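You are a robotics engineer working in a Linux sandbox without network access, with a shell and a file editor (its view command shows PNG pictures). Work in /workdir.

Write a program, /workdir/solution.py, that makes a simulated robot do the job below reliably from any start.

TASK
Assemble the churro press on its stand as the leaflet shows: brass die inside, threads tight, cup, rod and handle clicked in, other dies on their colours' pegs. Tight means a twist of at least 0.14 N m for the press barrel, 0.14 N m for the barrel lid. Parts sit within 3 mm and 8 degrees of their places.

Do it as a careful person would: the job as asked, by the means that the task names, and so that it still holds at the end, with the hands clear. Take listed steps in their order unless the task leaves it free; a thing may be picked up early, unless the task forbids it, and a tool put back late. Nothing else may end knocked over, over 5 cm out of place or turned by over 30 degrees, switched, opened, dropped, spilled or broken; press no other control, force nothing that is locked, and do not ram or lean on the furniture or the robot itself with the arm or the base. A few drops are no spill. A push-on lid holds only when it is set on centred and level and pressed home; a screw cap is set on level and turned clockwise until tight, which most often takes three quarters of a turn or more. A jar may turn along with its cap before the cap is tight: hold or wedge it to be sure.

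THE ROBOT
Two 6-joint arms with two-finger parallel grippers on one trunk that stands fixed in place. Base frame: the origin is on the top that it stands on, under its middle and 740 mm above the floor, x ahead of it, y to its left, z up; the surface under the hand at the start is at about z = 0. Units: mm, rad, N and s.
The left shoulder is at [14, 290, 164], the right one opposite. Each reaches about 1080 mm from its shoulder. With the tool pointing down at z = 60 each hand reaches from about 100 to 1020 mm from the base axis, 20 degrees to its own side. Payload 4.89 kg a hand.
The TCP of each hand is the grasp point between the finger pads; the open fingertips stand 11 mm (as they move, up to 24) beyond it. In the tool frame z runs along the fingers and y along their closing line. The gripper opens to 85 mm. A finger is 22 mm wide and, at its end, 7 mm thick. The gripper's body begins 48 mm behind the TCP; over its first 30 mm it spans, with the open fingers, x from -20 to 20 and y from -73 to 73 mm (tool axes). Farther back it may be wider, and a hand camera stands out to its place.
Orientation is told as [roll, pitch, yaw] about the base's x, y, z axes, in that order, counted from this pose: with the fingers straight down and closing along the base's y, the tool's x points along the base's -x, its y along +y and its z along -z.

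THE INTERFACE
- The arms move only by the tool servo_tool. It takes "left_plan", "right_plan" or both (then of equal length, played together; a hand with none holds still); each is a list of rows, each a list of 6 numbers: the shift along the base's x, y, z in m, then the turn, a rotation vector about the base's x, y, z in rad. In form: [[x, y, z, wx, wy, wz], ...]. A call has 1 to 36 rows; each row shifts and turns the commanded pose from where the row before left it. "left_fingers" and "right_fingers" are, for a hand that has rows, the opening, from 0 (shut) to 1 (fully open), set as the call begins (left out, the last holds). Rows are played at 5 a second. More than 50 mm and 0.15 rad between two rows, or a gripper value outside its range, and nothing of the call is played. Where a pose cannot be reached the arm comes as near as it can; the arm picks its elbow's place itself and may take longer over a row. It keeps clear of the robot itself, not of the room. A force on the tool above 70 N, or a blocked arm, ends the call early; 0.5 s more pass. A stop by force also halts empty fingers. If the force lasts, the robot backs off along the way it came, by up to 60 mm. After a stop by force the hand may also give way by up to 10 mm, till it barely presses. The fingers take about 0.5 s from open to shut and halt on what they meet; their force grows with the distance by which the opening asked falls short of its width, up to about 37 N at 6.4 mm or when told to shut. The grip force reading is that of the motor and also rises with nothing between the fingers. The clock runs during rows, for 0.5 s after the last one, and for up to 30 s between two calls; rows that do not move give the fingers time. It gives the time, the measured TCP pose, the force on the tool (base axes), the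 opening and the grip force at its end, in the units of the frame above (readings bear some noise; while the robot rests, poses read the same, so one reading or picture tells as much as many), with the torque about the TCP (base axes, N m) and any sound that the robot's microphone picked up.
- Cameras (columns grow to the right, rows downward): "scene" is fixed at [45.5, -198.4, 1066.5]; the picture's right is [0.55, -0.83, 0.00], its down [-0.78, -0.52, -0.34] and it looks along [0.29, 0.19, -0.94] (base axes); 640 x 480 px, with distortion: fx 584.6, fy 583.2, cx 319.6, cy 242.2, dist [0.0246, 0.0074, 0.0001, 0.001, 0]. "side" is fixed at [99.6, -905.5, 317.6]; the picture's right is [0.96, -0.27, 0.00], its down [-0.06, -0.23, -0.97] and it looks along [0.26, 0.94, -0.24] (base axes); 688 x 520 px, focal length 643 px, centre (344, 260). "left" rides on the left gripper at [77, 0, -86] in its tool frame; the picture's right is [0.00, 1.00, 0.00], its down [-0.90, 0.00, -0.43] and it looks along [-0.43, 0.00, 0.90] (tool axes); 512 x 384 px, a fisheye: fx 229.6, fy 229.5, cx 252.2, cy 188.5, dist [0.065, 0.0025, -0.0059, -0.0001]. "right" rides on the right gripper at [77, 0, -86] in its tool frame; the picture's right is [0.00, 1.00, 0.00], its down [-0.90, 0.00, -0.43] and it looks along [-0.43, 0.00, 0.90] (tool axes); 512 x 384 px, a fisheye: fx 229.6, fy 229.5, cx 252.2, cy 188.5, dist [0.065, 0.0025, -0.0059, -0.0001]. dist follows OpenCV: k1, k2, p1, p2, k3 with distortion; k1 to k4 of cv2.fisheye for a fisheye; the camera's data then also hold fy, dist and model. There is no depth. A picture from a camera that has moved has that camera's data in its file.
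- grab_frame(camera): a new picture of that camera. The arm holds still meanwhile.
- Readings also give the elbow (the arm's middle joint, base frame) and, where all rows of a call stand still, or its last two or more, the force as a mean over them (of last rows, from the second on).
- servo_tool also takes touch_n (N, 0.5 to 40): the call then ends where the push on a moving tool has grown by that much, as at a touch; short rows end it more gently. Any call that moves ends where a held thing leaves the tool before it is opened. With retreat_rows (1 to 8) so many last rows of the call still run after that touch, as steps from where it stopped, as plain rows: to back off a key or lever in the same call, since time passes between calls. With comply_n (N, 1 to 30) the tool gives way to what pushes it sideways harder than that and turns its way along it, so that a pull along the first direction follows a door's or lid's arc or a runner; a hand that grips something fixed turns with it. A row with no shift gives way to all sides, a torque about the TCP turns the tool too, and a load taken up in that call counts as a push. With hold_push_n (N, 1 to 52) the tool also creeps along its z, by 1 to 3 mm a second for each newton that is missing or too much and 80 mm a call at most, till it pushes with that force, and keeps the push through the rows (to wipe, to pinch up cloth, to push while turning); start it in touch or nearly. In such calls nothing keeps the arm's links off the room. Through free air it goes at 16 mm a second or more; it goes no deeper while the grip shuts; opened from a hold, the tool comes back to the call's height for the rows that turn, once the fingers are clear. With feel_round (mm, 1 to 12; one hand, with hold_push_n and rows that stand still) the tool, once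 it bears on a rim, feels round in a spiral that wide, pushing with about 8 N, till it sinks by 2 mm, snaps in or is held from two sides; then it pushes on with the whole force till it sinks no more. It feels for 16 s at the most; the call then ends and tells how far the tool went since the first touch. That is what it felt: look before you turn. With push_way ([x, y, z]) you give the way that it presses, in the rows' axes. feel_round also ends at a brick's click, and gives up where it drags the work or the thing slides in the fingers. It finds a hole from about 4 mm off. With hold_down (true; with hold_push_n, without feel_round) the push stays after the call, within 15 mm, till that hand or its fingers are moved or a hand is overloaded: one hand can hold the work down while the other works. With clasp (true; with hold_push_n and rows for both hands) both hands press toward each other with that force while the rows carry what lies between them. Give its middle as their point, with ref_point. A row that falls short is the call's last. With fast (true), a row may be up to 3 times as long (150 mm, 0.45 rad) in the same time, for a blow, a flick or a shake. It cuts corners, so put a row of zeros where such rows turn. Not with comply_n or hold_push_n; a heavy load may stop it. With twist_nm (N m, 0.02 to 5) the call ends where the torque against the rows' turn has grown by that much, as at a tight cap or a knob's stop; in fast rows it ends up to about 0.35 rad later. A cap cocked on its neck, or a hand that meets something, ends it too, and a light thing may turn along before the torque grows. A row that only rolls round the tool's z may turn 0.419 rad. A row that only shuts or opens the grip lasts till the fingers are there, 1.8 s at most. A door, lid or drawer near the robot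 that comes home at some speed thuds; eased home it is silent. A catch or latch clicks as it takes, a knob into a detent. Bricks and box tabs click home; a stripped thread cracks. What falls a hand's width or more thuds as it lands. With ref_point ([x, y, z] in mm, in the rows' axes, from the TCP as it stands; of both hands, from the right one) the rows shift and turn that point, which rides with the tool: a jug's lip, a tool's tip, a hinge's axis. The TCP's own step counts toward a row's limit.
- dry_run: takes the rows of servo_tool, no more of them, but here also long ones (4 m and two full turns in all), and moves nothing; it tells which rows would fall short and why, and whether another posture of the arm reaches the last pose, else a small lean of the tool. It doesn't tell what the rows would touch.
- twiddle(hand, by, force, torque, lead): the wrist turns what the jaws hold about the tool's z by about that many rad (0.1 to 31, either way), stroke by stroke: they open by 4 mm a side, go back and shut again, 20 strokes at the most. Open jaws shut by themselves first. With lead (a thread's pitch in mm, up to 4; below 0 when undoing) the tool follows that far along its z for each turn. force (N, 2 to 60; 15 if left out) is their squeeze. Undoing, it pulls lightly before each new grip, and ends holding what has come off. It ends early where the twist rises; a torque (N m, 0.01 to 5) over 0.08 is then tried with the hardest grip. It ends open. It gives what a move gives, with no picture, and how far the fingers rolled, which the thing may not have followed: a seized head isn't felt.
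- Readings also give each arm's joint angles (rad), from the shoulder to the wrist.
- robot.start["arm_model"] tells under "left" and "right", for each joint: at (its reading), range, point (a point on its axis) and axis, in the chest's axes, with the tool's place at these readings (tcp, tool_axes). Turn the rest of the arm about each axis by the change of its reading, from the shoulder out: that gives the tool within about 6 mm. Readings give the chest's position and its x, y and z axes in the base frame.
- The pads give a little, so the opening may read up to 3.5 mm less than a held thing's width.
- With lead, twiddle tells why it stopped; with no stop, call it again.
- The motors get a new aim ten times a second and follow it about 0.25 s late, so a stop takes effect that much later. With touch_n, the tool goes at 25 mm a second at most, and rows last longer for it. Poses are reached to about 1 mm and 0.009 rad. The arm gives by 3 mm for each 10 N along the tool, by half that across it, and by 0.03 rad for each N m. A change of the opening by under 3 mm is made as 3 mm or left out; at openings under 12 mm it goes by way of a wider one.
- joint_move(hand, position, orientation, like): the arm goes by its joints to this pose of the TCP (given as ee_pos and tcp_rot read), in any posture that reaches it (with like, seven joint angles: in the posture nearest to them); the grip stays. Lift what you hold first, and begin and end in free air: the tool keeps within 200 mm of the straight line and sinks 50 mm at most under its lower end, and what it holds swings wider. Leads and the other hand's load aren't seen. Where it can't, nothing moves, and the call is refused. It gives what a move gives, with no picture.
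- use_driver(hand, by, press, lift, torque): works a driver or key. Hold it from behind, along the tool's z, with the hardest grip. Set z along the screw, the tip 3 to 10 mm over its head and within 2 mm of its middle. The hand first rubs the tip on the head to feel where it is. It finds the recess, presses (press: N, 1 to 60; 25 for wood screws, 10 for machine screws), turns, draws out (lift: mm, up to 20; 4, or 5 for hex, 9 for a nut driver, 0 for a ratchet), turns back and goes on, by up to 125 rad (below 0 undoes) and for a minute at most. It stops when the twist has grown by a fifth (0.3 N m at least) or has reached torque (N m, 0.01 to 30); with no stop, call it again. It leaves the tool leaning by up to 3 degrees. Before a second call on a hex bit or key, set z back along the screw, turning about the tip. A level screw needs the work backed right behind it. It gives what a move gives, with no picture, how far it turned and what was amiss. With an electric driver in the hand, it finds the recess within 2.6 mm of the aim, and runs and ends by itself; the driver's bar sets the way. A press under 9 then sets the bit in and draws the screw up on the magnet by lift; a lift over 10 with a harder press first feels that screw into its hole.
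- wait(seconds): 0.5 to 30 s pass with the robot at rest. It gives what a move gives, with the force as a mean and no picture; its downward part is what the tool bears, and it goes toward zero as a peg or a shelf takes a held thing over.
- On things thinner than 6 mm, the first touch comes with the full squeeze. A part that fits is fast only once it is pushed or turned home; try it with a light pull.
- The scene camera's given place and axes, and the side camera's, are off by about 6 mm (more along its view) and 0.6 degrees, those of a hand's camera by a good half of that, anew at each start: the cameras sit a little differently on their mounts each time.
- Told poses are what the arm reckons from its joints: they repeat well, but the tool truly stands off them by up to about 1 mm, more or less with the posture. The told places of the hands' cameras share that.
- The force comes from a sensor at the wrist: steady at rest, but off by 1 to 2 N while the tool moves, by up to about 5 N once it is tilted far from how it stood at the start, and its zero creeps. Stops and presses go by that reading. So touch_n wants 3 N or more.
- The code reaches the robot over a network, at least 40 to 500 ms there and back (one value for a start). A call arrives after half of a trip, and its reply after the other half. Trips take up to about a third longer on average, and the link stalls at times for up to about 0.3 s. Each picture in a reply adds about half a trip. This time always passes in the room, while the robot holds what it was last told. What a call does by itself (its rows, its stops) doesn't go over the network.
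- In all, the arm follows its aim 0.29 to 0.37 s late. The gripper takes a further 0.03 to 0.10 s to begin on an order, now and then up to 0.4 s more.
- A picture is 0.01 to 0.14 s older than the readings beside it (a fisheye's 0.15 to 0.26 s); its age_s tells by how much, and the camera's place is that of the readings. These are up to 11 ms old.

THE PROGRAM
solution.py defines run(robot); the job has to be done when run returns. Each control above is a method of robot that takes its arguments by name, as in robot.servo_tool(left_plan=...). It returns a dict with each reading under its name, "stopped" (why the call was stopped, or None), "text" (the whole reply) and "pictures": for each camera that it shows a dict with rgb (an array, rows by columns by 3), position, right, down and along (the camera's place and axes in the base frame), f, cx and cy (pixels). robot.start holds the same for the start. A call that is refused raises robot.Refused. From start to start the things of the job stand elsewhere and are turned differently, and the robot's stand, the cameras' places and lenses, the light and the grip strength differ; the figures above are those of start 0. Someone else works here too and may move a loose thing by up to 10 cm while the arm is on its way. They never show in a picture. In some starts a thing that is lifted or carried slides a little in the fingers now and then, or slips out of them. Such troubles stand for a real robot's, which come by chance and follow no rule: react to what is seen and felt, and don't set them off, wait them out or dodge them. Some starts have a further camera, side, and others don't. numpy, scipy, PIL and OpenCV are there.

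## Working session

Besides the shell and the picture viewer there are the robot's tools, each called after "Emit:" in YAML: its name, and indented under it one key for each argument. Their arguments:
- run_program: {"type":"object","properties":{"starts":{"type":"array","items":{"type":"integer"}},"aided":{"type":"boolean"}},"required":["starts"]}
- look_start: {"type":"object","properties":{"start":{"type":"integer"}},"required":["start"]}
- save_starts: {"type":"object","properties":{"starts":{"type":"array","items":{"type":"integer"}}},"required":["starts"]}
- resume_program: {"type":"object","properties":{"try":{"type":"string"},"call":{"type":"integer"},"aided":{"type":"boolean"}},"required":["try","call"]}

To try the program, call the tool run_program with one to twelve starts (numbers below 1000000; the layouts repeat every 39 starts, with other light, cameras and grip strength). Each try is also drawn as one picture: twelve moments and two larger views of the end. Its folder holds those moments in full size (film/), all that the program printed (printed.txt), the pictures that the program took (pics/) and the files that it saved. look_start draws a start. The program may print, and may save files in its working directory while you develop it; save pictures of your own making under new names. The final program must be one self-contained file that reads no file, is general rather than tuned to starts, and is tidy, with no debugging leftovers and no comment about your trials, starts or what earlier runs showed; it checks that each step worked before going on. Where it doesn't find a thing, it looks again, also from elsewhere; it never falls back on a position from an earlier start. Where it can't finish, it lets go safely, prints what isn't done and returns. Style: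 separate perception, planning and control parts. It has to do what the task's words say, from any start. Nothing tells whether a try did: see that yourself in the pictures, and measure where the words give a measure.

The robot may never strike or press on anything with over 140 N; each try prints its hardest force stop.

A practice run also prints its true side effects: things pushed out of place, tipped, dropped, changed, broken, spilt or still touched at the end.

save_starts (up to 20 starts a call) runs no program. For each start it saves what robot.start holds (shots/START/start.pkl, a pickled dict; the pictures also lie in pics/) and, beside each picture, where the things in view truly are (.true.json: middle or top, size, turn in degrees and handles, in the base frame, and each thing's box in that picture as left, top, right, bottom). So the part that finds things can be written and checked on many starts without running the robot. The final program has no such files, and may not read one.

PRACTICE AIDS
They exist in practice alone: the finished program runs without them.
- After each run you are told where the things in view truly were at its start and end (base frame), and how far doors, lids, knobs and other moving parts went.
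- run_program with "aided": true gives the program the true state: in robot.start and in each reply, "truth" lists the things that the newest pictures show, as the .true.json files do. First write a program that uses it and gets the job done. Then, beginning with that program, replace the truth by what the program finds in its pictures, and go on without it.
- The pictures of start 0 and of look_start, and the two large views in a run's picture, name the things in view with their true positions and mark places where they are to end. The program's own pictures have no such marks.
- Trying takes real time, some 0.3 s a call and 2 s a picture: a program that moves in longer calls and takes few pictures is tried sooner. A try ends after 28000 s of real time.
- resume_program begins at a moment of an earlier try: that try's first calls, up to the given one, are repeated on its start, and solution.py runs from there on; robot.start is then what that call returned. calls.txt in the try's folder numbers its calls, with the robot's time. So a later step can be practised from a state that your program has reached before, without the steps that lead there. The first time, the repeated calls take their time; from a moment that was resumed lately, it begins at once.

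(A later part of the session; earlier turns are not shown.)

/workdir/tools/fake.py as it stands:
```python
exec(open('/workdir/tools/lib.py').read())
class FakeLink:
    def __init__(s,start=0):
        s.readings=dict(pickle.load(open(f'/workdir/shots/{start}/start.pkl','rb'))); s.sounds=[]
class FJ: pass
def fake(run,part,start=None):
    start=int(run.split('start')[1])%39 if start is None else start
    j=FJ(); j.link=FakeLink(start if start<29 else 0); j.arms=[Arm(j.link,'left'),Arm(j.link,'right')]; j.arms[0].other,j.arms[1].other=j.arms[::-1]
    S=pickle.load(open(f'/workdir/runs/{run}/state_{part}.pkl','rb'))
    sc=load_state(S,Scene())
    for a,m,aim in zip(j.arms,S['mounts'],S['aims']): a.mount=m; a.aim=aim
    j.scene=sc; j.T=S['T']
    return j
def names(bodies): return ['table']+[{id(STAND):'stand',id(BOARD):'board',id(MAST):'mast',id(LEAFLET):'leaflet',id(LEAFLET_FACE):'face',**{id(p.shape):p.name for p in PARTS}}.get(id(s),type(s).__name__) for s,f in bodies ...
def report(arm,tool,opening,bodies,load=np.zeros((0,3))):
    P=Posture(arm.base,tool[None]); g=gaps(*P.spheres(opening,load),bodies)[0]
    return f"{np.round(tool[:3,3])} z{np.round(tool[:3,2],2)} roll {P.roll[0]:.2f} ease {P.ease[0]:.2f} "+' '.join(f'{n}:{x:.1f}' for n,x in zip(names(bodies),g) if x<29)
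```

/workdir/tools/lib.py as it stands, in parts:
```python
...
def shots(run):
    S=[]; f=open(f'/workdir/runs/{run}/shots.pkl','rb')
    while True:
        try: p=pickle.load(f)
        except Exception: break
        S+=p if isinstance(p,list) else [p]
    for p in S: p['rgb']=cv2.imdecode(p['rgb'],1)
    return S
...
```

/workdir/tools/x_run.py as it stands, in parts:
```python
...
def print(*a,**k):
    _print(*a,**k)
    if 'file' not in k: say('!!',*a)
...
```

```bash
cd /workdir; cat > tools/t24.py <<'E'
exec(open('/workdir/tools/fake.py').read())
last=None
for p in shots(sys.argv[1]):
    T=p['truth']; s=' '.join(f"{k.split()[-1]}:{T[k]['centre'][2]:.0f}/{T[k]['tilt']:.0f}" for k in ('nozzle cup','brass churro die','press barrel','piston','piston rod','barrel lid') if k in T)
    if s!=last and p['call']>100: print(p['call'],p['tag'],s)
    last=s
E
python3 tools/t24.py 022_start25; sed -n '/^43[0-9] /p;/^44[0-7] /p' runs/022_start25/rows.txt | cut -c1-150 | sed -n '1p;4p;8p;12p;16,18p'; sed -n '/^20[5-9] /p;/^18[6-9] /p' runs/022_start25/rows.txt | cut -c1-190 | head -5;  sed -n '/^23[7-9] /p;/^24[0-3] /p' runs/022_start3/rows.txt | cut -c1-210; grep -i -o "[^.]*pop[^.]*" runs/022_start25/calls.txt runs/022_start25/printed.txt | head -3
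```

```text
115 close_views cup:34/0 die:15/0 barrel:34/94 piston:21/0 rod:76/0 lid:17/0
129 pick cup:34/0 die:45/0 barrel:34/94 piston:21/0 rod:76/0 lid:17/0
134 hover cup:34/0 die:70/1 barrel:34/94 piston:21/0 rod:76/0 lid:17/0
142 set_on cup:34/0 die:50/0 barrel:34/94 piston:21/0 rod:76/0 lid:17/0
162 pick cup:34/0 die:50/0 barrel:64/94 piston:21/0 rod:76/0 lid:17/0
167 hover cup:34/0 die:50/0 barrel:126/1 piston:21/0 rod:76/0 lid:17/0
180 screw cup:34/0 die:50/0 barrel:100/0 piston:21/0 rod:76/0 lid:17/0
225 close_views cup:34/0 die:50/0 barrel:94/0 piston:21/0 rod:76/0 lid:17/0
241 pick cup:34/0 die:50/0 barrel:94/0 piston:51/0 rod:76/0 lid:17/0
246 hover cup:34/0 die:50/0 barrel:94/0 piston:176/0 rod:76/0 lid:17/0
257 close_views cup:34/0 die:50/0 barrel:94/0 piston:70/0 rod:76/0 lid:17/0
271 pick cup:34/0 die:50/0 barrel:94/0 piston:70/0 rod:106/0 lid:17/0
275 hover cup:34/0 die:50/0 barrel:94/0 piston:70/0 rod:231/0 lid:17/0
293 close_views cup:34/0 die:50/0 barrel:94/0 piston:70/0 rod:139/0 lid:17/0
307 pick cup:34/0 die:50/0 barrel:94/0 piston:70/0 rod:139/0 lid:46/0
312 hover cup:34/0 die:50/0 barrel:94/0 piston:70/0 rod:139/0 lid:228/0
323 screw cup:34/0 die:50/0 barrel:94/0 piston:70/0 rod:139/0 lid:154/0
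368 press cup:34/0 die:50/0 barrel:94/0 piston:70/0 rod:139/0 lid:148/0
430 715.8 r 3  [242.4, -104.9, 178.7] [0.002, 0.002, -1.04] F [1.3, -0.9, 5.2] T [-0.05, 0.12, 0.02] w 40.0   
433 719.7 r 3  [242.7, -104.7, 178.5] [-0.002, 0.002, -1.04] F [-0.7, -1.6, 16.5] T [-0.22, 0.22, 0.02] w 40.8   
437 725.5 r 3  [242.6, -104.7, 178.6] [0.0, 0.0, -1.04] F [-2.6, -3.7, 30.0] T [-0.29, 0.56, 0.0] w 39.1   
441 730.6 r 3  [242.7, -104.5, 178.5] [-0.002, 0.0, -1.04] F [-1.2, -5.4, 40.4] T [-0.4, 0.68, 0.02] w 40.0   
445 737.0 r 3  [242.9, -104.4, 177.7] [0.001, 0.002, -1.04] F [-4.2, -5.3, 51.8] T [-0.31, 0.6, 0.01] w 42.4   
446 738.9 r 3  [243.3, -104.1, 177.2] [0.003, 0.0, -1.04] F [-4.1, -5.4, 53.0] T [-0.28, 0.57, 0.04] w 44.9   
447 740.2 r 9  [241.8, -105.4, 190.9] [0.005, 0.006, -1.045] F [0.5, -0.2, -0.1] T [0.04, 0.07, 0.02] w 40.0 stopped in row 4 (right hand): the held t
186 305.9 r 36 {'hold_push_n': 4, 'push_way': [0, 0, -1], 'twist_nm': 0.2} [241.5, -103.5, 147.2] [0.002, -0.009, -1.611] F [-0.1, 0.5, 3.4] T [-0.09, 0.13, 0.04] w 49.6   
187 307.2 r 3 {'hold_push_n': 4, 'push_way': [0, 0, -1], 'twist_nm': 0.2} [241.7, -103.6, 147.0] [0.002, -0.003, -2.03] F [-0.2, -0.6, 3.4] T [0.03, 0.03, 0.04] w 49.6   
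188 308.5 r 3  [241.7, -103.6, 147.0] [0.002, -0.003, -2.025] F [0.1, 0.2, 0.2] T [0.0, 0.02, -0.02] w 49.6   
189 310.0 r 3 {'right_fingers': 0.7105882352941176} [241.7, -104.4, 147.3] [0.002, -0.003, -2.025] F [0.4, 0.3, 0.2] T [-0.05, 0.07, 0.01] w 61.2  snap 
205 354.6 r 3  [241.4, -104.0, 143.1] [0.002, 0.005, 1.702] F [1.2, 0.0, 0.1] T [-0.02, 0.15, 0.26] w 50.4   
237 391.6 l 2  [230.0, 43.3, 184.6] [0.0, 0.0, 1.883] F [0.9, 0.3, 1.0] T [-0.02, 0.13, 0.02] w 64.6   
238 394.5 l 11 {'touch_n': 5} [230.5, 43.6, 150.6] [0.0, 0.0, 1.883] F [0.9, -0.3, 1.1] T [0.05, 0.13, 0.03] w 64.6   
239 396.0 l 3 {'left_fingers': 0.0} [230.0, 43.5, 150.7] [0.0, 0.0, 1.882] F [0.6, 0.0, 0.9] T [-0.02, 0.13, 0.01] w 49.9  pop 
240 403.9 l 36 {'hold_push_n': 4, 'push_way': [0, 0, -1], 'twist_nm': 0.2} [230.0, 43.8, 148.3] [0.0, -0.005, -3.1] F [0.4, -0.5, 3.3] T [0.15, 0.15, 0.05] w 49.9   
241 405.1 l 3 {'hold_push_n': 4, 'push_way': [0, 0, -1], 'twist_nm': 0.2} [230.0, 43.7, 148.1] [0.0, -0.005, 2.765] F [0.9, -0.2, 4.5] T [0.12, 0.19, 0.04] w 49.9   
242 406.4 l 3  [229.9, 43.7, 148.1] [0.0, -0.005, 2.77] F [1.1, -0.8, 1.1] T [0.12, 0.15, -0.02] w 49.9   
243 407.9 l 3 {'left_fingers': 0.7105882352941176} [229.9, 43.7, 148.8] [0.0, -0.005, 2.77] F [1.1, -0.8, 1.0] T [0.12, 0.16, 0.02] w 60.2  snap 
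```

```bash
cd /workdir; grep -h "push_home True" runs/022_start25/trace.txt | cut -c1-100; sed -n '/^27[89] /p;/^28[0-7] /p' runs/022_start25/rows.txt | cut -c1-160; sed -n '/^32[6-9] /p;/^33[0-4] /p' runs/022_start25/rows.txt | cut -c1-150; sed -n '/===== barrel lid/,/===== buffer/p' runs/022_start25/trace.txt | cut -c1-120 | sed -n '7,14p'; sed -n '/^36[3-9] /p' runs/022_start25/rows.txt | cut -c1-150
```

```text
 109    172 push_home True left F[-4.4  8.8 28.5] tw -0.05 w 16.1 
 284    478 push_home True right F[-1.7 -2.4 13.8] tw 0.00 w 12.0 foot 71.1 
 563    914 push_home True right F[-0.1  0.2 17.3] tw -0.02 w 24.0 foot 196.0 
278 464.0 r 2  [241.1, -105.4, 282.0] [0.002, 0.0, 0.309] F [0.8, 0.7, 0.3] T [-0.09, 0.1, 0.01] w 12.0   
279 471.9 r 36 {'touch_n': 4.0} [241.7, -104.5, 197.8] [0.002, 0.0, 0.309] F [0.8, -0.3, 1.0] T [0.06, 0.11, 0.03] w 12.0 stopped in row 36 (right hand): the fo
280 473.2 r 3  [241.8, -104.4, 197.7] [0.002, 0.0, 0.309] F [0.3, -0.3, 3.0] T [0.01, 0.1, 0.03] w 12.0   
281 474.5 r 3  [241.9, -104.3, 197.7] [0.0, 0.0, 0.309] F [-0.1, -0.4, 5.7] T [-0.05, 0.13, 0.03] w 12.0   
282 475.8 r 3  [241.7, -104.4, 197.6] [0.002, -0.002, 0.309] F [0.5, -0.2, 8.5] T [-0.06, 0.17, 0.02] w 12.0   
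283 477.1 r 3  [242.0, -104.2, 197.6] [0.0, 0.0, 0.309] F [-0.1, -0.9, 11.0] T [-0.08, 0.24, 0.03] w 12.0   
284 478.4 r 3  [241.8, -104.3, 196.6] [0.0, 0.0, 0.309] F [-0.9, -1.7, 14.1] T [0.0, 0.22, 0.01] w 12.0  snap 
285 479.7 r 3  [241.0, -105.0, 196.7] [0.002, -0.005, 0.309] F [1.4, 0.8, 2.6] T [0.08, -0.03, 0.02] w 12.0   
286 481.2 r 3 {'right_fingers': 0.24705882352941178} [240.8, -105.1, 195.9] [-0.002, 0.007, 0.309] F [0.4, 0.1, -0.1] T [-0.02, 0.06, 0.01] w 21.6   
287 482.4 r 3  [240.7, -105.2, 208.0] [-0.002, 0.005, 0.309] F [0.6, 0.0, -0.2] T [0.01, 0.09, -0.01] w 21.6   
326 541.3 r 2  [242.0, -104.0, 202.2] [0.002, 0.0, -2.909] F [0.9, -0.2, 0.4] T [0.02, 0.14, 0.02] w 73.2   
327 544.1 r 11 {'touch_n': 5} [240.1, -103.5, 167.5] [0.002, 0.0, -2.917] F [0.7, -0.2, 0.3] T [0.02, 0.09, 0.02] w 73.2   
328 545.6 r 3 {'right_fingers': 0.0} [240.5, -104.3, 167.4] [0.004, 0.0, -2.918] F [0.5, -4.0, 0.8] T [0.01, 0.11, 0.02] w 58.3   
329 546.9 r 3  [240.5, -104.4, 167.4] [0.002, 0.0, -2.918] F [0.5, -0.8, 0.1] T [-0.01, 0.07, 0.03] w 58.3   
330 554.8 r 36 {'hold_push_n': 4, 'push_way': [0, 0, -1], 'twist_nm': 0.2} [240.8, -105.0, 165.3] [0.003, -0.004, -1.618] F [3.2, -1.2, 5.5] T [0.01, 
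331 556.1 r 3 {'hold_push_n': 4, 'push_way': [0, 0, -1], 'twist_nm': 0.2} [240.8, -104.9, 165.1] [0.002, -0.002, -2.033] F [0.3, -0.6, 3.4] T [0.04, 0
332 557.4 r 3  [240.7, -105.0, 165.1] [0.002, -0.002, -2.032] F [0.8, -0.8, 0.4] T [0.11, 0.12, -0.01] w 58.3   
333 558.9 r 3 {'right_fingers': 0.8117647058823529} [239.8, -104.7, 165.1] [0.002, -0.002, -2.032] F [0.6, -0.4, 0.1] T [0.06, 0.1, 0.02] w 69.6   
334 566.9 r 36  [240.2, -104.8, 164.7] [0.0, 0.0, 2.604] F [1.0, 0.1, -0.1] T [-0.02, 0.14, 0.0] w 69.6   
 312    518 check_press d[0.7 0.4] yaw -0.3 
 314    521 hover True lean 0 true off [ 0.   1.  73.5] tilt 0 
 316    529 touch True right F[-1.2  1.   0.4] tw -0.02 w 58.8 foot 145.1 
 323    537 check_press d[0.4 0.9] yaw -0.5 
 328    546 grip right F[-0.4 -3.8  0.4] tw 0.00 w 58.3 off [-0.9 -0.2  0.1] 
 331    556 twist_about False -5.40 roll -2.71 z 165.1 right F[-0.6 -0.4  3. ] tw 0.03 w 58.3 
 338    580    heard pop
 339    581 twist_about False -5.40 roll -2.70 z 162.1 right F[ 0.6 -2.2  5.6] tw 0.05 w 58.8 
363 622.0 r 3  [240.9, -105.0, 174.2] [-0.01, -0.007, 1.569] F [0.7, 0.0, -0.8] T [-0.02, 0.1, 0.0] w 68.0   
364 623.6 r 5  [240.9, -104.9, 221.4] [-0.01, -0.007, 1.569] F [0.8, -0.4, -0.4] T [0.04, 0.11, -0.01] w 68.0   
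365 625.1 r 3 {'right_fingers': 0.47058823529411764} [240.9, -104.9, 221.4] [-0.01, -0.007, 1.569] F [0.8, -0.2, -0.5] T [0.02, 0.11, -0.01] w 40.0   
367 626.5 r 3  [241.1, -104.8, 214.4] [-0.002, -0.007, 1.559] F [0.5, -0.2, 0.3] T [0.01, 0.08, 0.03] w 40.0   
369 628.2 r 3  [241.0, -104.8, 196.6] [0.0, -0.007, 1.561] F [0.9, 0.0, 0.2] T [-0.01, 0.13, 0.03] w 40.0   
```

```bash
cd /workdir; ls; wc -l src/*.py; cat src/a_geometry.py src/b_things.py
```

```text
__pycache__
old
pics
runs
shots
solution.py
src
start0
tools
view
   252 src/a_geometry.py
   104 src/b_things.py
   179 src/c_camera.py
   366 src/d_detect.py
   412 src/e_planning.py
   224 src/f_control.py
   176 src/g_look.py
   319 src/h_job.py
  2032 total
"""Assembles the churro press on its stand, in the order of the leaflet.

The file has five parts: geometry (poses and shapes), perception (cameras,
detection, model fitting), planning (kinematics, clearance, grasps), control
(arm motions and contact skills) and the job itself.  Lengths are in mm.
"""
import copy
import itertools
from functools import cached_property, partial

import cv2
import numpy as np
from scipy import ndimage
from scipy.spatial.distance import cdist
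from scipy.spatial.transform import Rotation, Slerp

# ============================================================================
# Geometry
# ============================================================================

X, Y, Z = np.eye(3)
TOOL_DOWN = np.diag([-1.0, 1.0, -1.0])


def turn(vector):
    return cv2.Rodrigues(np.asarray(vector, float))[0]


def turn_vector(matrix):
    return Rotation.from_matrix(matrix).as_rotvec()


def pose(position=(0, 0, 0), rotation=np.eye(3)):
    """A 4 x 4 frame, or a stack of them."""
    matrix = np.zeros(np.broadcast_shapes(np.shape(position)[:-1], np.shape(rotation)[:-2]) + (4, 4))
    matrix[..., :3, :3], matrix[..., :3, 3], matrix[..., 3, 3] = rotation, position, 1
    return matrix


def spin(angle):
    return pose(rotation=turn(Z * angle))


def shifted(frame, shift):
    return pose(frame[..., :3, 3] + shift, frame[..., :3, :3])


def invert(frame):
    return pose(-frame[:3, :3].T @ frame[:3, 3], frame[:3, :3].T)


def apply(frame, points):
    moved = np.asarray(points) @ np.swapaxes(frame[..., :3, :3], -1, -2)
    return moved + (frame[:3, 3] if frame.ndim == 2 else frame[..., None, :3, 3])


def norm(vector):
    return float(np.linalg.norm(vector))


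def unit(vectors):
    return vectors / (np.linalg.norm(vectors, axis=-1, keepdims=True) + 1e-12)


def wrap(angle, period=2 * np.pi):
    return (angle + period / 2) % period - period / 2


def heading(angle):
    return np.array([np.cos(angle), np.sin(angle), 0.0])


def bearing(vector):
    return float(np.arctan2(vector[1], vector[0]))


def angle_between(a, b):
    return float(np.arctan2(norm(np.cross(a, b)), np.dot(a, b)))


def swing(a, b):
    """The shortest rotation that takes direction a to direction b."""
    axis = np.cross(a, b)
    if norm(axis) < 1e-9:
        axis = np.cross(a, X if abs(a[0]) < 0.9 else Y)
    return turn(unit(axis) * angle_between(a, b))


def difference(a, b):
    """The distance and the angle between two frames."""
    return norm(a[:3, 3] - b[:3, 3]), norm(turn_vector(a[:3, :3] @ b[:3, :3].T))


def tool_rotation(yaw, pitch=0.0):
    """Fingers down; a positive pitch raises the hand camera."""
    return turn(Z * yaw) @ turn(Y * pitch) @ TOOL_DOWN


class Prism:
    """An upright rounded rectangle, hollow if it has a wall thickness; its upper rim is set back by bevel."""

    def __init__(self, half, corner, bottom, top, wall=None, centre=(0, 0), colour=None, bevel=0.0):
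        self.half, self.corner, self.bevel = np.array(half, float), corner, bevel
        self.bottom, self.top, self.wall = bottom, top, wall
        self.centre, self.colour = np.array(centre, float), colour
        self.low = np.append(self.centre - self.half, bottom)
        self.high = np.append(self.centre + self.half, top)

    def moved(self, shift):
        return Prism(self.half, self.corner, self.bottom + shift[2], self.top + shift[2], self.wall,
                     self.centre + shift[:2], self.colour, self.bevel)

    def distance(self, points):
        q = np.abs(points[..., :2] - self.centre) - self.half + self.corner
        side = (np.hypot(np.maximum(q[..., 0], 0), np.maximum(q[..., 1], 0))
                + np.minimum(np.maximum(q[..., 0], q[..., 1]), 0) - self.corner)
        if self.wall:
            side = np.maximum(side, -side - self.wall)
        face = np.maximum(self.bottom - points[..., 2], points[..., 2] - self.top)
        sharp = np.hypot(np.maximum(side, 0), np.maximum(face, 0)) + np.minimum(np.maximum(side, face), 0)
        return np.maximum(sharp, (side + points[..., 2] - self.top + 2 * self.bevel) / np.sqrt(2)) if self.bevel else sharp

    def contour(self, inset, spacing):
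        """Evenly spaced points of the outline, with their outward normals."""
        radius = max(self.corner - inset, 0.2)
        core = self.half - inset - radius
        points, normals = [], []
        for quarter, sign in enumerate(((1, 1), (-1, 1), (-1, -1), (1, -1))):
            start = quarter * np.pi / 2
            out = heading(start)[:2]
            length = 2 * core[1 - quarter % 2]
            count = int(round(length / spacing))
            back = (np.arange(count) + 0.5) / max(count, 1) * length
            points.append(core * sign + radius * out + back[:, None] * [out[1], -out[0]])
            normals.append(np.tile(out, (count, 1)))
            count = int(round(radius * np.pi / 2 / spacing))
            angles = start + (np.arange(count) + 0.5) / max(count, 1) * np.pi / 2
            arc = np.column_stack([np.cos(angles), np.sin(angles)])
            points.append(core * sign + radius * arc)
            normals.append(arc)
        return np.vstack(points) + self.centre, np.vstack(normals)

    def edges(self, eye, spacing):
        """Points and tangents of the rims and of the silhouette seen from eye."""
        points, tangents = [], []
        spacing = min(spacing, self.half.min() / 2.5)
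        rims = [(0, self.bottom), (self.bevel, self.top - self.bevel)]
        for inset, height in rims + ([(self.wall, self.bottom), (self.wall, self.top)] if self.wall else []):
            flat, normals = self.contour(inset, spacing)
            points.append(np.column_stack([flat, np.full(len(flat), height)]))
            tangents.append(np.column_stack([-normals[:, 1], normals[:, 0], 0 * flat[:, 0]]))
        count = max(int((self.top - self.bottom) / spacing), 1)
        heights = self.bottom + (np.arange(count) + 0.5) / count * (self.top - self.bottom)
        for flat in self.grazing_points(eye[:2]):
            points.append(np.column_stack([np.tile(flat, (count, 1)), heights]))
            tangents.append(np.tile(Z, (count, 1)))
        return np.vstack(points), np.vstack(tangents)

    def grazing_points(self, eye):
        if self.distance(np.append(eye, self.top)) < 3 or np.all(np.abs(eye - self.centre) < self.half):
            return []
        found = []
        for sign in itertools.product((-1, 1), repeat=2):
            hub = self.centre + (self.half - self.corner) * sign
            spread = np.arccos(min(self.corner / norm(eye - hub), 1))
            found += [hub + self.corner * heading(bearing(eye - hub) + s * spread)[:2] for s in (-1, 1)]
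        sides = [wrap(bearing(p - eye) - bearing(self.centre - eye)) for p in found]
        return [found[int(np.argmin(sides))], found[int(np.argmax(sides))]]

    def blocks(self, points, eye, margin):
        """Which of the points does this prism, grown by margin, hide from eye?"""
        way = eye - points
        way = np.where(np.abs(way) < 1e-9, 1e-9, way)
        near, far = (self.low - margin - points) / way, (self.high + margin - points) / way
        enter = np.maximum(np.minimum(near, far).max(axis=1), 0)
        leave = np.minimum(np.maximum(near, far).min(axis=1), 1)
        hit = np.flatnonzero(enter < leave)
        steps = enter[hit, None] + (leave - enter)[hit, None] * np.linspace(0.01, 0.99, 24)
        samples = points[hit, None] + steps[..., None] * way[hit, None]
        hidden = np.zeros(len(points), bool)
        hidden[hit] = (self.distance(samples) < margin).any(axis=1)
        return hidden


def tube(outer, inner, bottom, top, centre=(0, 0), colour=None):
    return Prism((outer, outer), outer, bottom, top, outer - inner if inner else None, centre, colour)


def box(x_range, y_range, z_range, corner=1.0):
    low, high = np.transpose([sorted(x_range), sorted(y_range)])
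    return Prism((high - low) / 2, corner, min(z_range), max(z_range), centre=(high + low) / 2)


class Shape:
    """A union of prisms; z = 0 is the foot of the thing and z is its axis."""

    def __init__(self, *prisms):
        self.prisms = prisms
        self.low = np.min([p.low for p in prisms], axis=0)
        self.high = np.max([p.high for p in prisms], axis=0)
        self.height, self.middle = self.high[2], (self.low + self.high) / 2

    def distance(self, points):
        return np.min([p.distance(points) for p in self.prisms], axis=0)

    def blocks(self, points, eye, margin):
        return np.any([p.blocks(points, eye, margin) for p in self.prisms], axis=0)

    def edges(self, eye, spacing):
        """Points and tangents of the edges seen from eye, without the seams where prisms meet flush."""
        parts = [p.edges(eye, spacing) for p in self.prisms]
        points, tangents = (np.vstack(column) for column in zip(*parts))
        across = np.cross(tangents, Z)
        filled = sum(self.distance(points + 0.1 * (a * across + b * Z)) < -0.01 for a in (-1, 1) for b in (-1, 1))
        seen = (filled % 2 == 1) | (tangents[:, 2] != 0)
        seen[seen] = ~self.blocks(points[seen], eye, -0.15)
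        return points[seen], tangents[seen]

    def skin(self, spacing):
        """Points on the outer walls."""
        rings = [(p.contour(0, min(spacing, p.half.min()))[0], z) for p in self.prisms
                 for z in np.linspace(p.bottom, p.top, int((p.top - p.bottom) / spacing) + 2)]
        return np.vstack([np.column_stack([flat, np.full(len(flat), z)]) for flat, z in rings])

    def core(self, spacing):
        """Points inside the walls that have the thing's own colour."""
        rings = [(p.contour(min(p.wall or np.inf, p.half.min()) / 2, min(spacing, p.half.min() / 2))[0], z)
                 for p in self.prisms if p.colour is None
                 for z in np.linspace(p.bottom, p.top, int((p.top - p.bottom) / spacing) + 3)[1:-1]]
        return np.vstack([np.column_stack([flat, np.full(len(flat), z)]) for flat, z in rings])


class Outline:
    """Straight edges, each given by its two ends."""

    def __init__(self, lines):
        self.starts, self.ways = np.array(lines)[:, 0], np.diff(lines, axis=1)[:, 0]

    def edges(self, eye, spacing):
        shares = np.linspace(0.2, 0.8, 8)
        return np.vstack([self.starts + share * self.ways for share in shares]), np.tile(unit(self.ways), (len(shares), 1))


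class Spheres:
    """A rough body made of balls."""

    def __init__(self, centres, radii):
        self.centres, self.radii = centres, radii
        self.low, self.high = (centres - radii[:, None]).min(axis=0), (centres + radii[:, None]).max(axis=0)

    def distance(self, points):
        return (cdist(points, self.centres) - self.radii).min(axis=1)


# ============================================================================
# The things
# ============================================================================

SLAB_TOP, BOARD_TOP = 18.0, 8.0
PEGS = {"red": (-72, 35), "blue": (72, 35), "green": (-72, -35), "black": (72, -35)}
STAND = Shape(Prism((102.5, 67.5), 12, 0, SLAB_TOP), Prism((24.5, 24.5), 0.3, SLAB_TOP, 28, 3),
              *[tube(5, 0, SLAB_TOP, 36.5, centre, name) for name, centre in PEGS.items()])
BOARD = Shape(Prism((117.5, 145), 12, 0, BOARD_TOP))
HOLDER, HOLDER_PLACE = Shape(tube(11, 7, 0, 11)), (75, 95, BOARD_TOP)
LEAFLET = Shape(box((0, 193), (-210, 210), (0, 3)), box((60, 170), (-150, 150), (0, 90)))
LEAFLET_FACE = Shape(box((0, 313), (-210, 210), (-3, 0)))
LEAFLET_SLOPE = pose(rotation=turn(-Y * 1.01))
MAST = Shape(box((-150, 75), (-50, 50), (0, 220), 30), box((-150, 30), (-90, 40), (220, 700), 30))


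class Part:
    """One piece of the kit.

    bands:  (width, bottom, top) of the walls by which it may be gripped
    seat:   the place of its foot in the stand's frame when it is mounted
    rest:   the height of its foot when it is set on, before any push or turn
    entry:  the height of its foot at which it first meets the press
    caught: if its foot stops higher than this, it has not found its way in
    order:  how often it looks the same in a full turn, 0 if it is round
    """

    def __init__(self, name, colour, shape, bands, seat, entry, caught, rest=None, order=0, joint="loose", reversible=False):
        self.name, self.colour, self.shape, self.bands = name, colour, shape, bands
        self.seat, self.entry, self.rest = np.array(seat, float), entry, seat[2] if rest is None else rest
        self.caught, self.order, self.joint, self.reversible = caught, order, joint, reversible
        self.skin, self.core = shape.skin(9), shape.core(12)
        self.oblong = shape.high[0] > shape.high[1]


def die(colour, seat, **fit):
    return Part(f"{colour} die", colour, Shape(tube(20.1, 6.3, 0, 14)), [(40.3, 0, 14)], seat, reversible=True, **fit)


CUP = Part("nozzle cup", "steel", Shape(Prism((20, 20), 4, 0, 12), tube(29, 12, 12, 22), tube(25, 21.7, 22, 30),
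                                        tube(21.7, 12, 22, 24)),
           [(58, 12, 22)], (0, 0, 19), entry=28, caught=24, rest=20, order=4, joint="snap")
BRASS_DIE = die("brass", (0, 0, 43), entry=49, caught=46.8, rest=44)
BARREL = Part("press barrel", "red", Shape(tube(28.7, 25.5, 0, 14, colour="steel"), tube(25.2, 22, 14, 98),
                                           tube(25.05, 21.85, 98, 110, colour="steel")),
              [(50.4, 16, 110)], (0, 0, 39), entry=57, caught=47.5, rest=45, joint="thread")
PISTON = Part("piston", "white", Shape(tube(20.75, 0, 0, 13.5), tube(9.3, 4.85, 13.5, 26)),
              [(19, 14, 26), (42, 0, 14)], (0, 0, 57), entry=149, caught=142, rest=136, joint="slide")
ROD = Part("piston rod", "steel", Shape(tube(4.2, 0, 0, 12), tube(8.3, 0, 12, 15), tube(6, 0, 15, 125),
                                        tube(4.2, 0, 125, 135)),
           [(12, 17, 125)], (0, 0, 71), entry=149, caught=78, rest=72, joint="snap")
LID = Part("barrel lid", "steel", Shape(tube(29.5, 6.75, 11, 17), tube(29.5, 26, 0, 11)),
           [(59, 0, 17)], (0, 0, 139), entry=206, caught=147.5, rest=145, joint="thread")
RING = Part("buffer ring", "black", Shape(tube(12.8, 6.6, 0, 16)),
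            [(25.6, 0, 16)], (0, 0, 156), entry=206, caught=185, reversible=True)
HANDLE = Part("cross handle", "brown", Shape(Prism((54.9, 12.2), 9, 0, 22, bevel=0.9)),
              [(24, 0, 22)], (0, 0, 196), entry=206, caught=201.5, rest=197, order=2, joint="snap")
SPARE_DIES = [die(colour, (*PEGS[colour], SLAB_TOP), entry=38, caught=29) for colour in ("black", "blue", "green", "red")]
PARTS = [CUP, BRASS_DIE, BARREL, PISTON, ROD, LID, RING, HANDLE, *SPARE_DIES]

FULL_OPENING = 85.0
CAMERA_PLACE = np.array([77.0, 0.0, -86.0])


def tip_reach(opening):
    """How far the fingertips stand beyond the TCP."""
    return np.sqrt(57.5 ** 2 - (opening / 2 - 5.5) ** 2) - 33.0


def finger_strips():
    """The light side faces of the open fingers, in the tool frame."""
    corners = np.array([(11.2, 44, 7.3), (11.2, 49.25, 7.3), (11.2, 49.25, -26.7), (11.2, 44, -26.7)])
    return Outline([(corners[k - 1] * side, corners[k] * side) for k in range(4) for side in ((1, 1, 1), (1, -1, 1))])


def gripper_bodies(tool, opening):
    """Pads, finger links and palm as (shape, pose) pairs."""
    tip, gap = tip_reach(opening), opening / 2
    bodies = [(Shape(box((-37, 37), (-42, 42), (-142, -62), 25)), tool)]
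    for side in (-1, 1):
        pad = box((-11, 11), (side * gap, side * (gap + 7)), (tip - 37, tip))
        joint = box((-19, 19), (side * (gap + 1), side * (gap + 32)), (tip - 57, tip - 37))
        bodies.append((Shape(pad, joint), tool))
        root, end = np.array([0, side * 13.2, -77.5]), np.array([0, side * (gap + 7.5), tip - 44.5])
        links = Shape(box((-19.5, 19.5), (-6, 6), (0, 57.5)), box((-14, 14), (0, side * 36), (0, 57.5)))
        bodies.append((links, tool @ pose(root, swing(Z, end - root))))
    return bodies


def hand_spheres(opening):
    """Centres and radii, in the tool frame, of balls that outline the hand and its camera."""
    tip, gap = tip_reach(opening), opening / 2
    finger = [(x, y, tip - back, 0) for x in (-11, -4, 4, 11) for y in (gap, gap + 7) for back in (0, 6, 14, 25)]
    finger += [(x, gap + 9, tip - 33, 8) for x in (-5, 5)]
    finger += [(x, gap + y, tip - 47, 13) for x in (-9, 9) for y in (14, 23)]
    finger += [(x, 13 + (gap - 5) * t, -77 + (tip + 33) * t, 9) for x in (-12, 0, 12) for t in (0.35, 0.7)]
    finger += [(0, 50 + (gap - 28) * t, -92 + (tip + 35) * t, 17) for t in (0, 0.4, 0.8)]
    finger += [(x, 18, z, 26) for x in (-14, 14) for z in (-88, -120)]
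    finger += [(x, y, z, 20) for x, y in ((-37, 10), (-27, 30), (30, 25)) for z in (-97, -122)]
    middle = [(0, 0, -87, 25), (82, 0, -98, 38), (50, 0, -120, 24), (0, 0, -155, 48), (0, 0, -200, 50), (0, 0, -248, 60)]
    balls = np.vstack([finger, np.multiply(finger, (1, -1, 1, 1)), middle])
    return balls[:, :3], balls[:, 3]
```

```bash
cd /workdir; cat src/c_camera.py
```

```text
# ============================================================================
# Perception
# ============================================================================

# Ranges of log(red / green), log(blue / green) and log brightness, where grey is
# (0, 0) and the wooden table top is WOOD.
WOOD = np.array([0.28, -0.35, 0.0])
COLOURS = {
    "wood": ((0.18, 0.45), (-0.5, -0.22), (-0.9, 0.4)),
    "board": ((-0.17, -0.06), (0.04, 0.16), (-0.8, 0.25)),
    "white": ((-0.06, 0.08), (-0.12, 0.05), (0.3, 2.0)),
    "steel": ((-0.04, 0.10), (-0.12, 0.04), (-0.5, 0.6)),
    "black": ((-0.15, 0.15), (-0.2, 0.2), (-4.0, -0.65)),
    "brown": ((0.22, 0.6), (-0.5, -0.12), (-1.8, -0.3)),
    "glossy brown": ((0.27, 0.5), (-0.25, -0.1), (-0.5, 0.15)),
    "brass": ((0.1, 0.5), (-2.0, -0.62), (-1.4, 0.5)),
    "blue": ((-1.6, -0.28), (0.3, 1.6), (-1.5, 0.5)),
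    "green": ((-2.0, -0.35), (-1.0, -0.1), (-1.5, 0.5)),
    "red": ((0.58, 2.5), (-0.45, 0.15), (-1.5, 0.5)),
}


def likeness(tones, colour):
    """From 1 for tones within the colour's ranges down to 0 for those well outside."""
    shades = [np.transpose(ranges) for name, ranges in COLOURS.items() if name.endswith(colour)]
    outside = [np.maximum(np.maximum(low - tones, tones - high), 0) / (0.05, 0.05, 0.12) for low, high in shades]
    return np.exp(-np.square(outside).sum(axis=-1).min(axis=0))


def told_pose(picture):
    axes = np.column_stack([picture[k] for k in ("right", "down", "along")])
    return pose(picture["position"], Rotation.from_matrix(axes).as_matrix())


class View:
    """One picture of a hand camera, with its lens and its pose in the base frame."""

    def __init__(self, picture, mount, tool, opening):
        self.tool, self.pose, self.hand = tool, tool @ mount, gripper_bodies(tool, opening)
        self.focal = np.array([picture["f"], picture.get("fy", picture["f"])])
        self.centre = np.array([picture["cx"], picture["cy"]])
        self.dist = np.array(picture["dist"], float)
        self.rgb = np.asarray(picture["rgb"], np.float32)
        self.size = np.array(self.rgb.shape[1::-1])

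    @property
    def eye(self):
        return self.pose[:3, 3]

    def of_hand(self):
        """The same view in the tool frame, with nothing hidden."""
        view = copy.copy(self)
        view.tool, view.hand = pose(), []
        return view

    @cached_property
    def tones(self):
        """The picture in the terms of COLOURS, freed of the camera's cast and exposure."""
        red, green, blue = np.log(cv2.GaussianBlur(self.rgb, (0, 0), 0.7) + 4).transpose(2, 0, 1)
        tones = np.dstack([red - green, blue - green, (red + green + blue) / 3])
        wooden = (np.abs(tones[..., :2] - (0.33, -0.5)) < (0.21, 0.3)).all(axis=-1) & (green > 4)
        table = np.median(tones[wooden], axis=0) if wooden.mean() > 0.005 else (0.3, -0.37, 4.85)
        return (tones - table + WOOD).astype(np.float32)

    @cached_property
    def steps(self):
        """The colour gradient's structure tensor at each pixel: xx - yy, 2 xy and xx + yy."""
        smooth = cv2.GaussianBlur(self.rgb, (0, 0), 0.6)
        dx, dy = (cv2.Sobel(smooth, cv2.CV_32F, *order, scale=1 / 8) for order in ((1, 0), (0, 1)))
        tensor = np.dstack([(dx * dx - dy * dy).sum(axis=2), (2 * dx * dy).sum(axis=2), (dx * dx + dy * dy).sum(axis=2)])
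        return cv2.GaussianBlur(tensor / (tensor[..., 2:] + 60), (0, 0), 0.7)

    def project(self, points, camera=None):
        camera = self.pose if camera is None else camera
        local = (np.asarray(points, float) - camera[:3, 3]) @ camera[:3, :3]
        radius = np.hypot(local[..., 0], local[..., 1]) + 1e-9
        angle = np.minimum(np.arctan2(radius, local[..., 2]), 1.6)
        bent = angle * np.polyval([*self.dist[3::-1], 1], angle * angle)
        return self.centre + self.focal * local[..., :2] * (bent / radius)[..., None]

    def in_picture(self, pixels, border=4):
        inside = np.all((pixels > border) & (pixels < self.size - 1 - border), axis=-1)
        return inside & (np.linalg.norm(pixels - self.centre, axis=-1) < 0.49 * self.size[0] - border)

    def sees(self, points, obstacles=(), margin=1.5):
        seen = self.in_picture(self.project(points))
        for shape, frame in itertools.chain(self.hand, obstacles):
            back = invert(frame)
            seen[seen] = ~shape.blocks(apply(back, points[seen]), apply(back, self.eye), margin)
        return seen

    def sample(self, pixels, image=None):
        image = self.rgb if image is None else image
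        flat = np.asarray(pixels, np.float32).reshape(-1, 2)
        padded = np.resize(flat, (len(flat) // 1024 + 1, 1024, 2))
        values = cv2.remap(image, padded, None, cv2.INTER_LINEAR, borderMode=cv2.BORDER_REPLICATE)
        return values.reshape(-1, *image.shape[2:])[:len(flat)].reshape(pixels.shape[:-1] + image.shape[2:])


def visible_edges(view, shape, frame, obstacles=(), spacing=3.0):
    """The model's edge points that this view shows, with pixels and pixel normals."""
    eye = apply(invert(frame), view.eye)
    points, tangents = shape.edges(eye, spacing * norm(eye) / view.focal[0])
    seen = view.sees(apply(frame, points), obstacles)
    points, tangents = points[seen], tangents[seen]
    pixels = view.project(apply(frame, points))
    along = unit(view.project(apply(frame, points + 0.2 * tangents)) - pixels)
    return points, pixels, along[:, ::-1] * [1, -1]


def find_edges(view, pixels, normals, reach):
    """For each pixel the nearest strong colour step along its normal: offset and strength."""
    offsets = np.arange(-reach - 2, reach + 2.01, 0.5)
    line = pixels[:, None] + offsets[:, None] * normals[:, None]
    along = normals[:, None, ::-1] * [1, -1]
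    profile = sum(view.sample(line + step * along) for step in (-1.0, 0.0, 1.0)) / 3
    slope = 2 * np.linalg.norm(ndimage.gaussian_filter1d(profile, 1.2, axis=1, order=1, mode="nearest"), axis=2)
    peak = np.zeros(slope.shape, bool)
    peak[:, 3:-3] = (slope[:, 3:-3] >= slope[:, 2:-4]) & (slope[:, 3:-3] > slope[:, 4:-2])
    merit = peak * np.sqrt(slope) * np.exp(-0.5 * (offsets / (0.8 * reach)) ** 2)
    best = np.clip(merit.argmax(axis=1), 1, len(offsets) - 2)
    rows = np.arange(len(best))
    before, top, after = (slope[rows, best + step] for step in (-1, 0, 1))
    fine = np.clip(0.5 * (before - after) / np.minimum(before - 2 * top + after, -1e-6), -1, 1)
    return offsets[best] + 0.5 * fine, top * peak[rows, best]


class Fit:
    """Moves a shape, and if asked the camera, till its edges meet those in the views.

    place(x) gives the shape's pose and mount(x) the camera's pose on the tool for
    the unknowns x, which start at zero and have the standard deviations spread.
    """

    def __init__(self, views, shape, place, spread, reaches, obstacles=(), mount=None):
        self.views, self.shape, self.place, self.mount = views, shape, place, mount
        spread = np.array(spread, float)
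        self.x = np.zeros(len(spread))
        self.support = 0.0
        for reach in reaches:
            matches = self.match(reach, obstacles)
            if sum(len(m[1]) for m in matches) < 12:
                break
            self.solve(matches, spread, max(0.35, 0.3 * reach))
        self.pose = place(self.x)

    def camera(self, view, x):
        return view.tool @ self.mount(x) if self.mount else view.pose

    def match(self, reach, obstacles):
        matches = []
        for view in self.views:
            view.pose = self.camera(view, self.x)
            points, pixels, normals = visible_edges(view, self.shape, self.place(self.x), obstacles)
            if len(points):
                offset, strength = find_edges(view, pixels, normals, reach)
                weight = np.clip((strength - 3) / 15, 0, 1)
                matches.append((view, points, pixels + offset[:, None] * normals, normals, weight))
        return matches

    def misses(self, matches, x):
        frame = self.place(x)
        return np.concatenate([((view.project(apply(frame, points), self.camera(view, x)) - goal) * normals).sum(axis=1)
                               for view, points, goal, normals, _ in matches])

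    def solve(self, matches, spread, scale):
        trust = np.concatenate([m[4] for m in matches])
        miss = self.misses(matches, self.x)
        slopes = np.column_stack([(self.misses(matches, self.x + 1e-3 * step) - miss) / 1e-3
                                  for step in np.diag(spread)])
        change = np.zeros(len(spread))
        for _ in range(8):
            weight = trust / (1 + ((miss + slopes @ change) / scale) ** 2) ** 1.5
            normal = slopes.T @ (weight[:, None] * slopes) + np.eye(len(spread))
            change = -np.linalg.solve(normal, slopes.T @ (weight * miss) + self.x / spread)
        self.x = self.x + change * spread
        self.support = float(np.mean((np.abs(miss + slopes @ change) < 0.8) * np.minimum(2 * trust, 1)))
```

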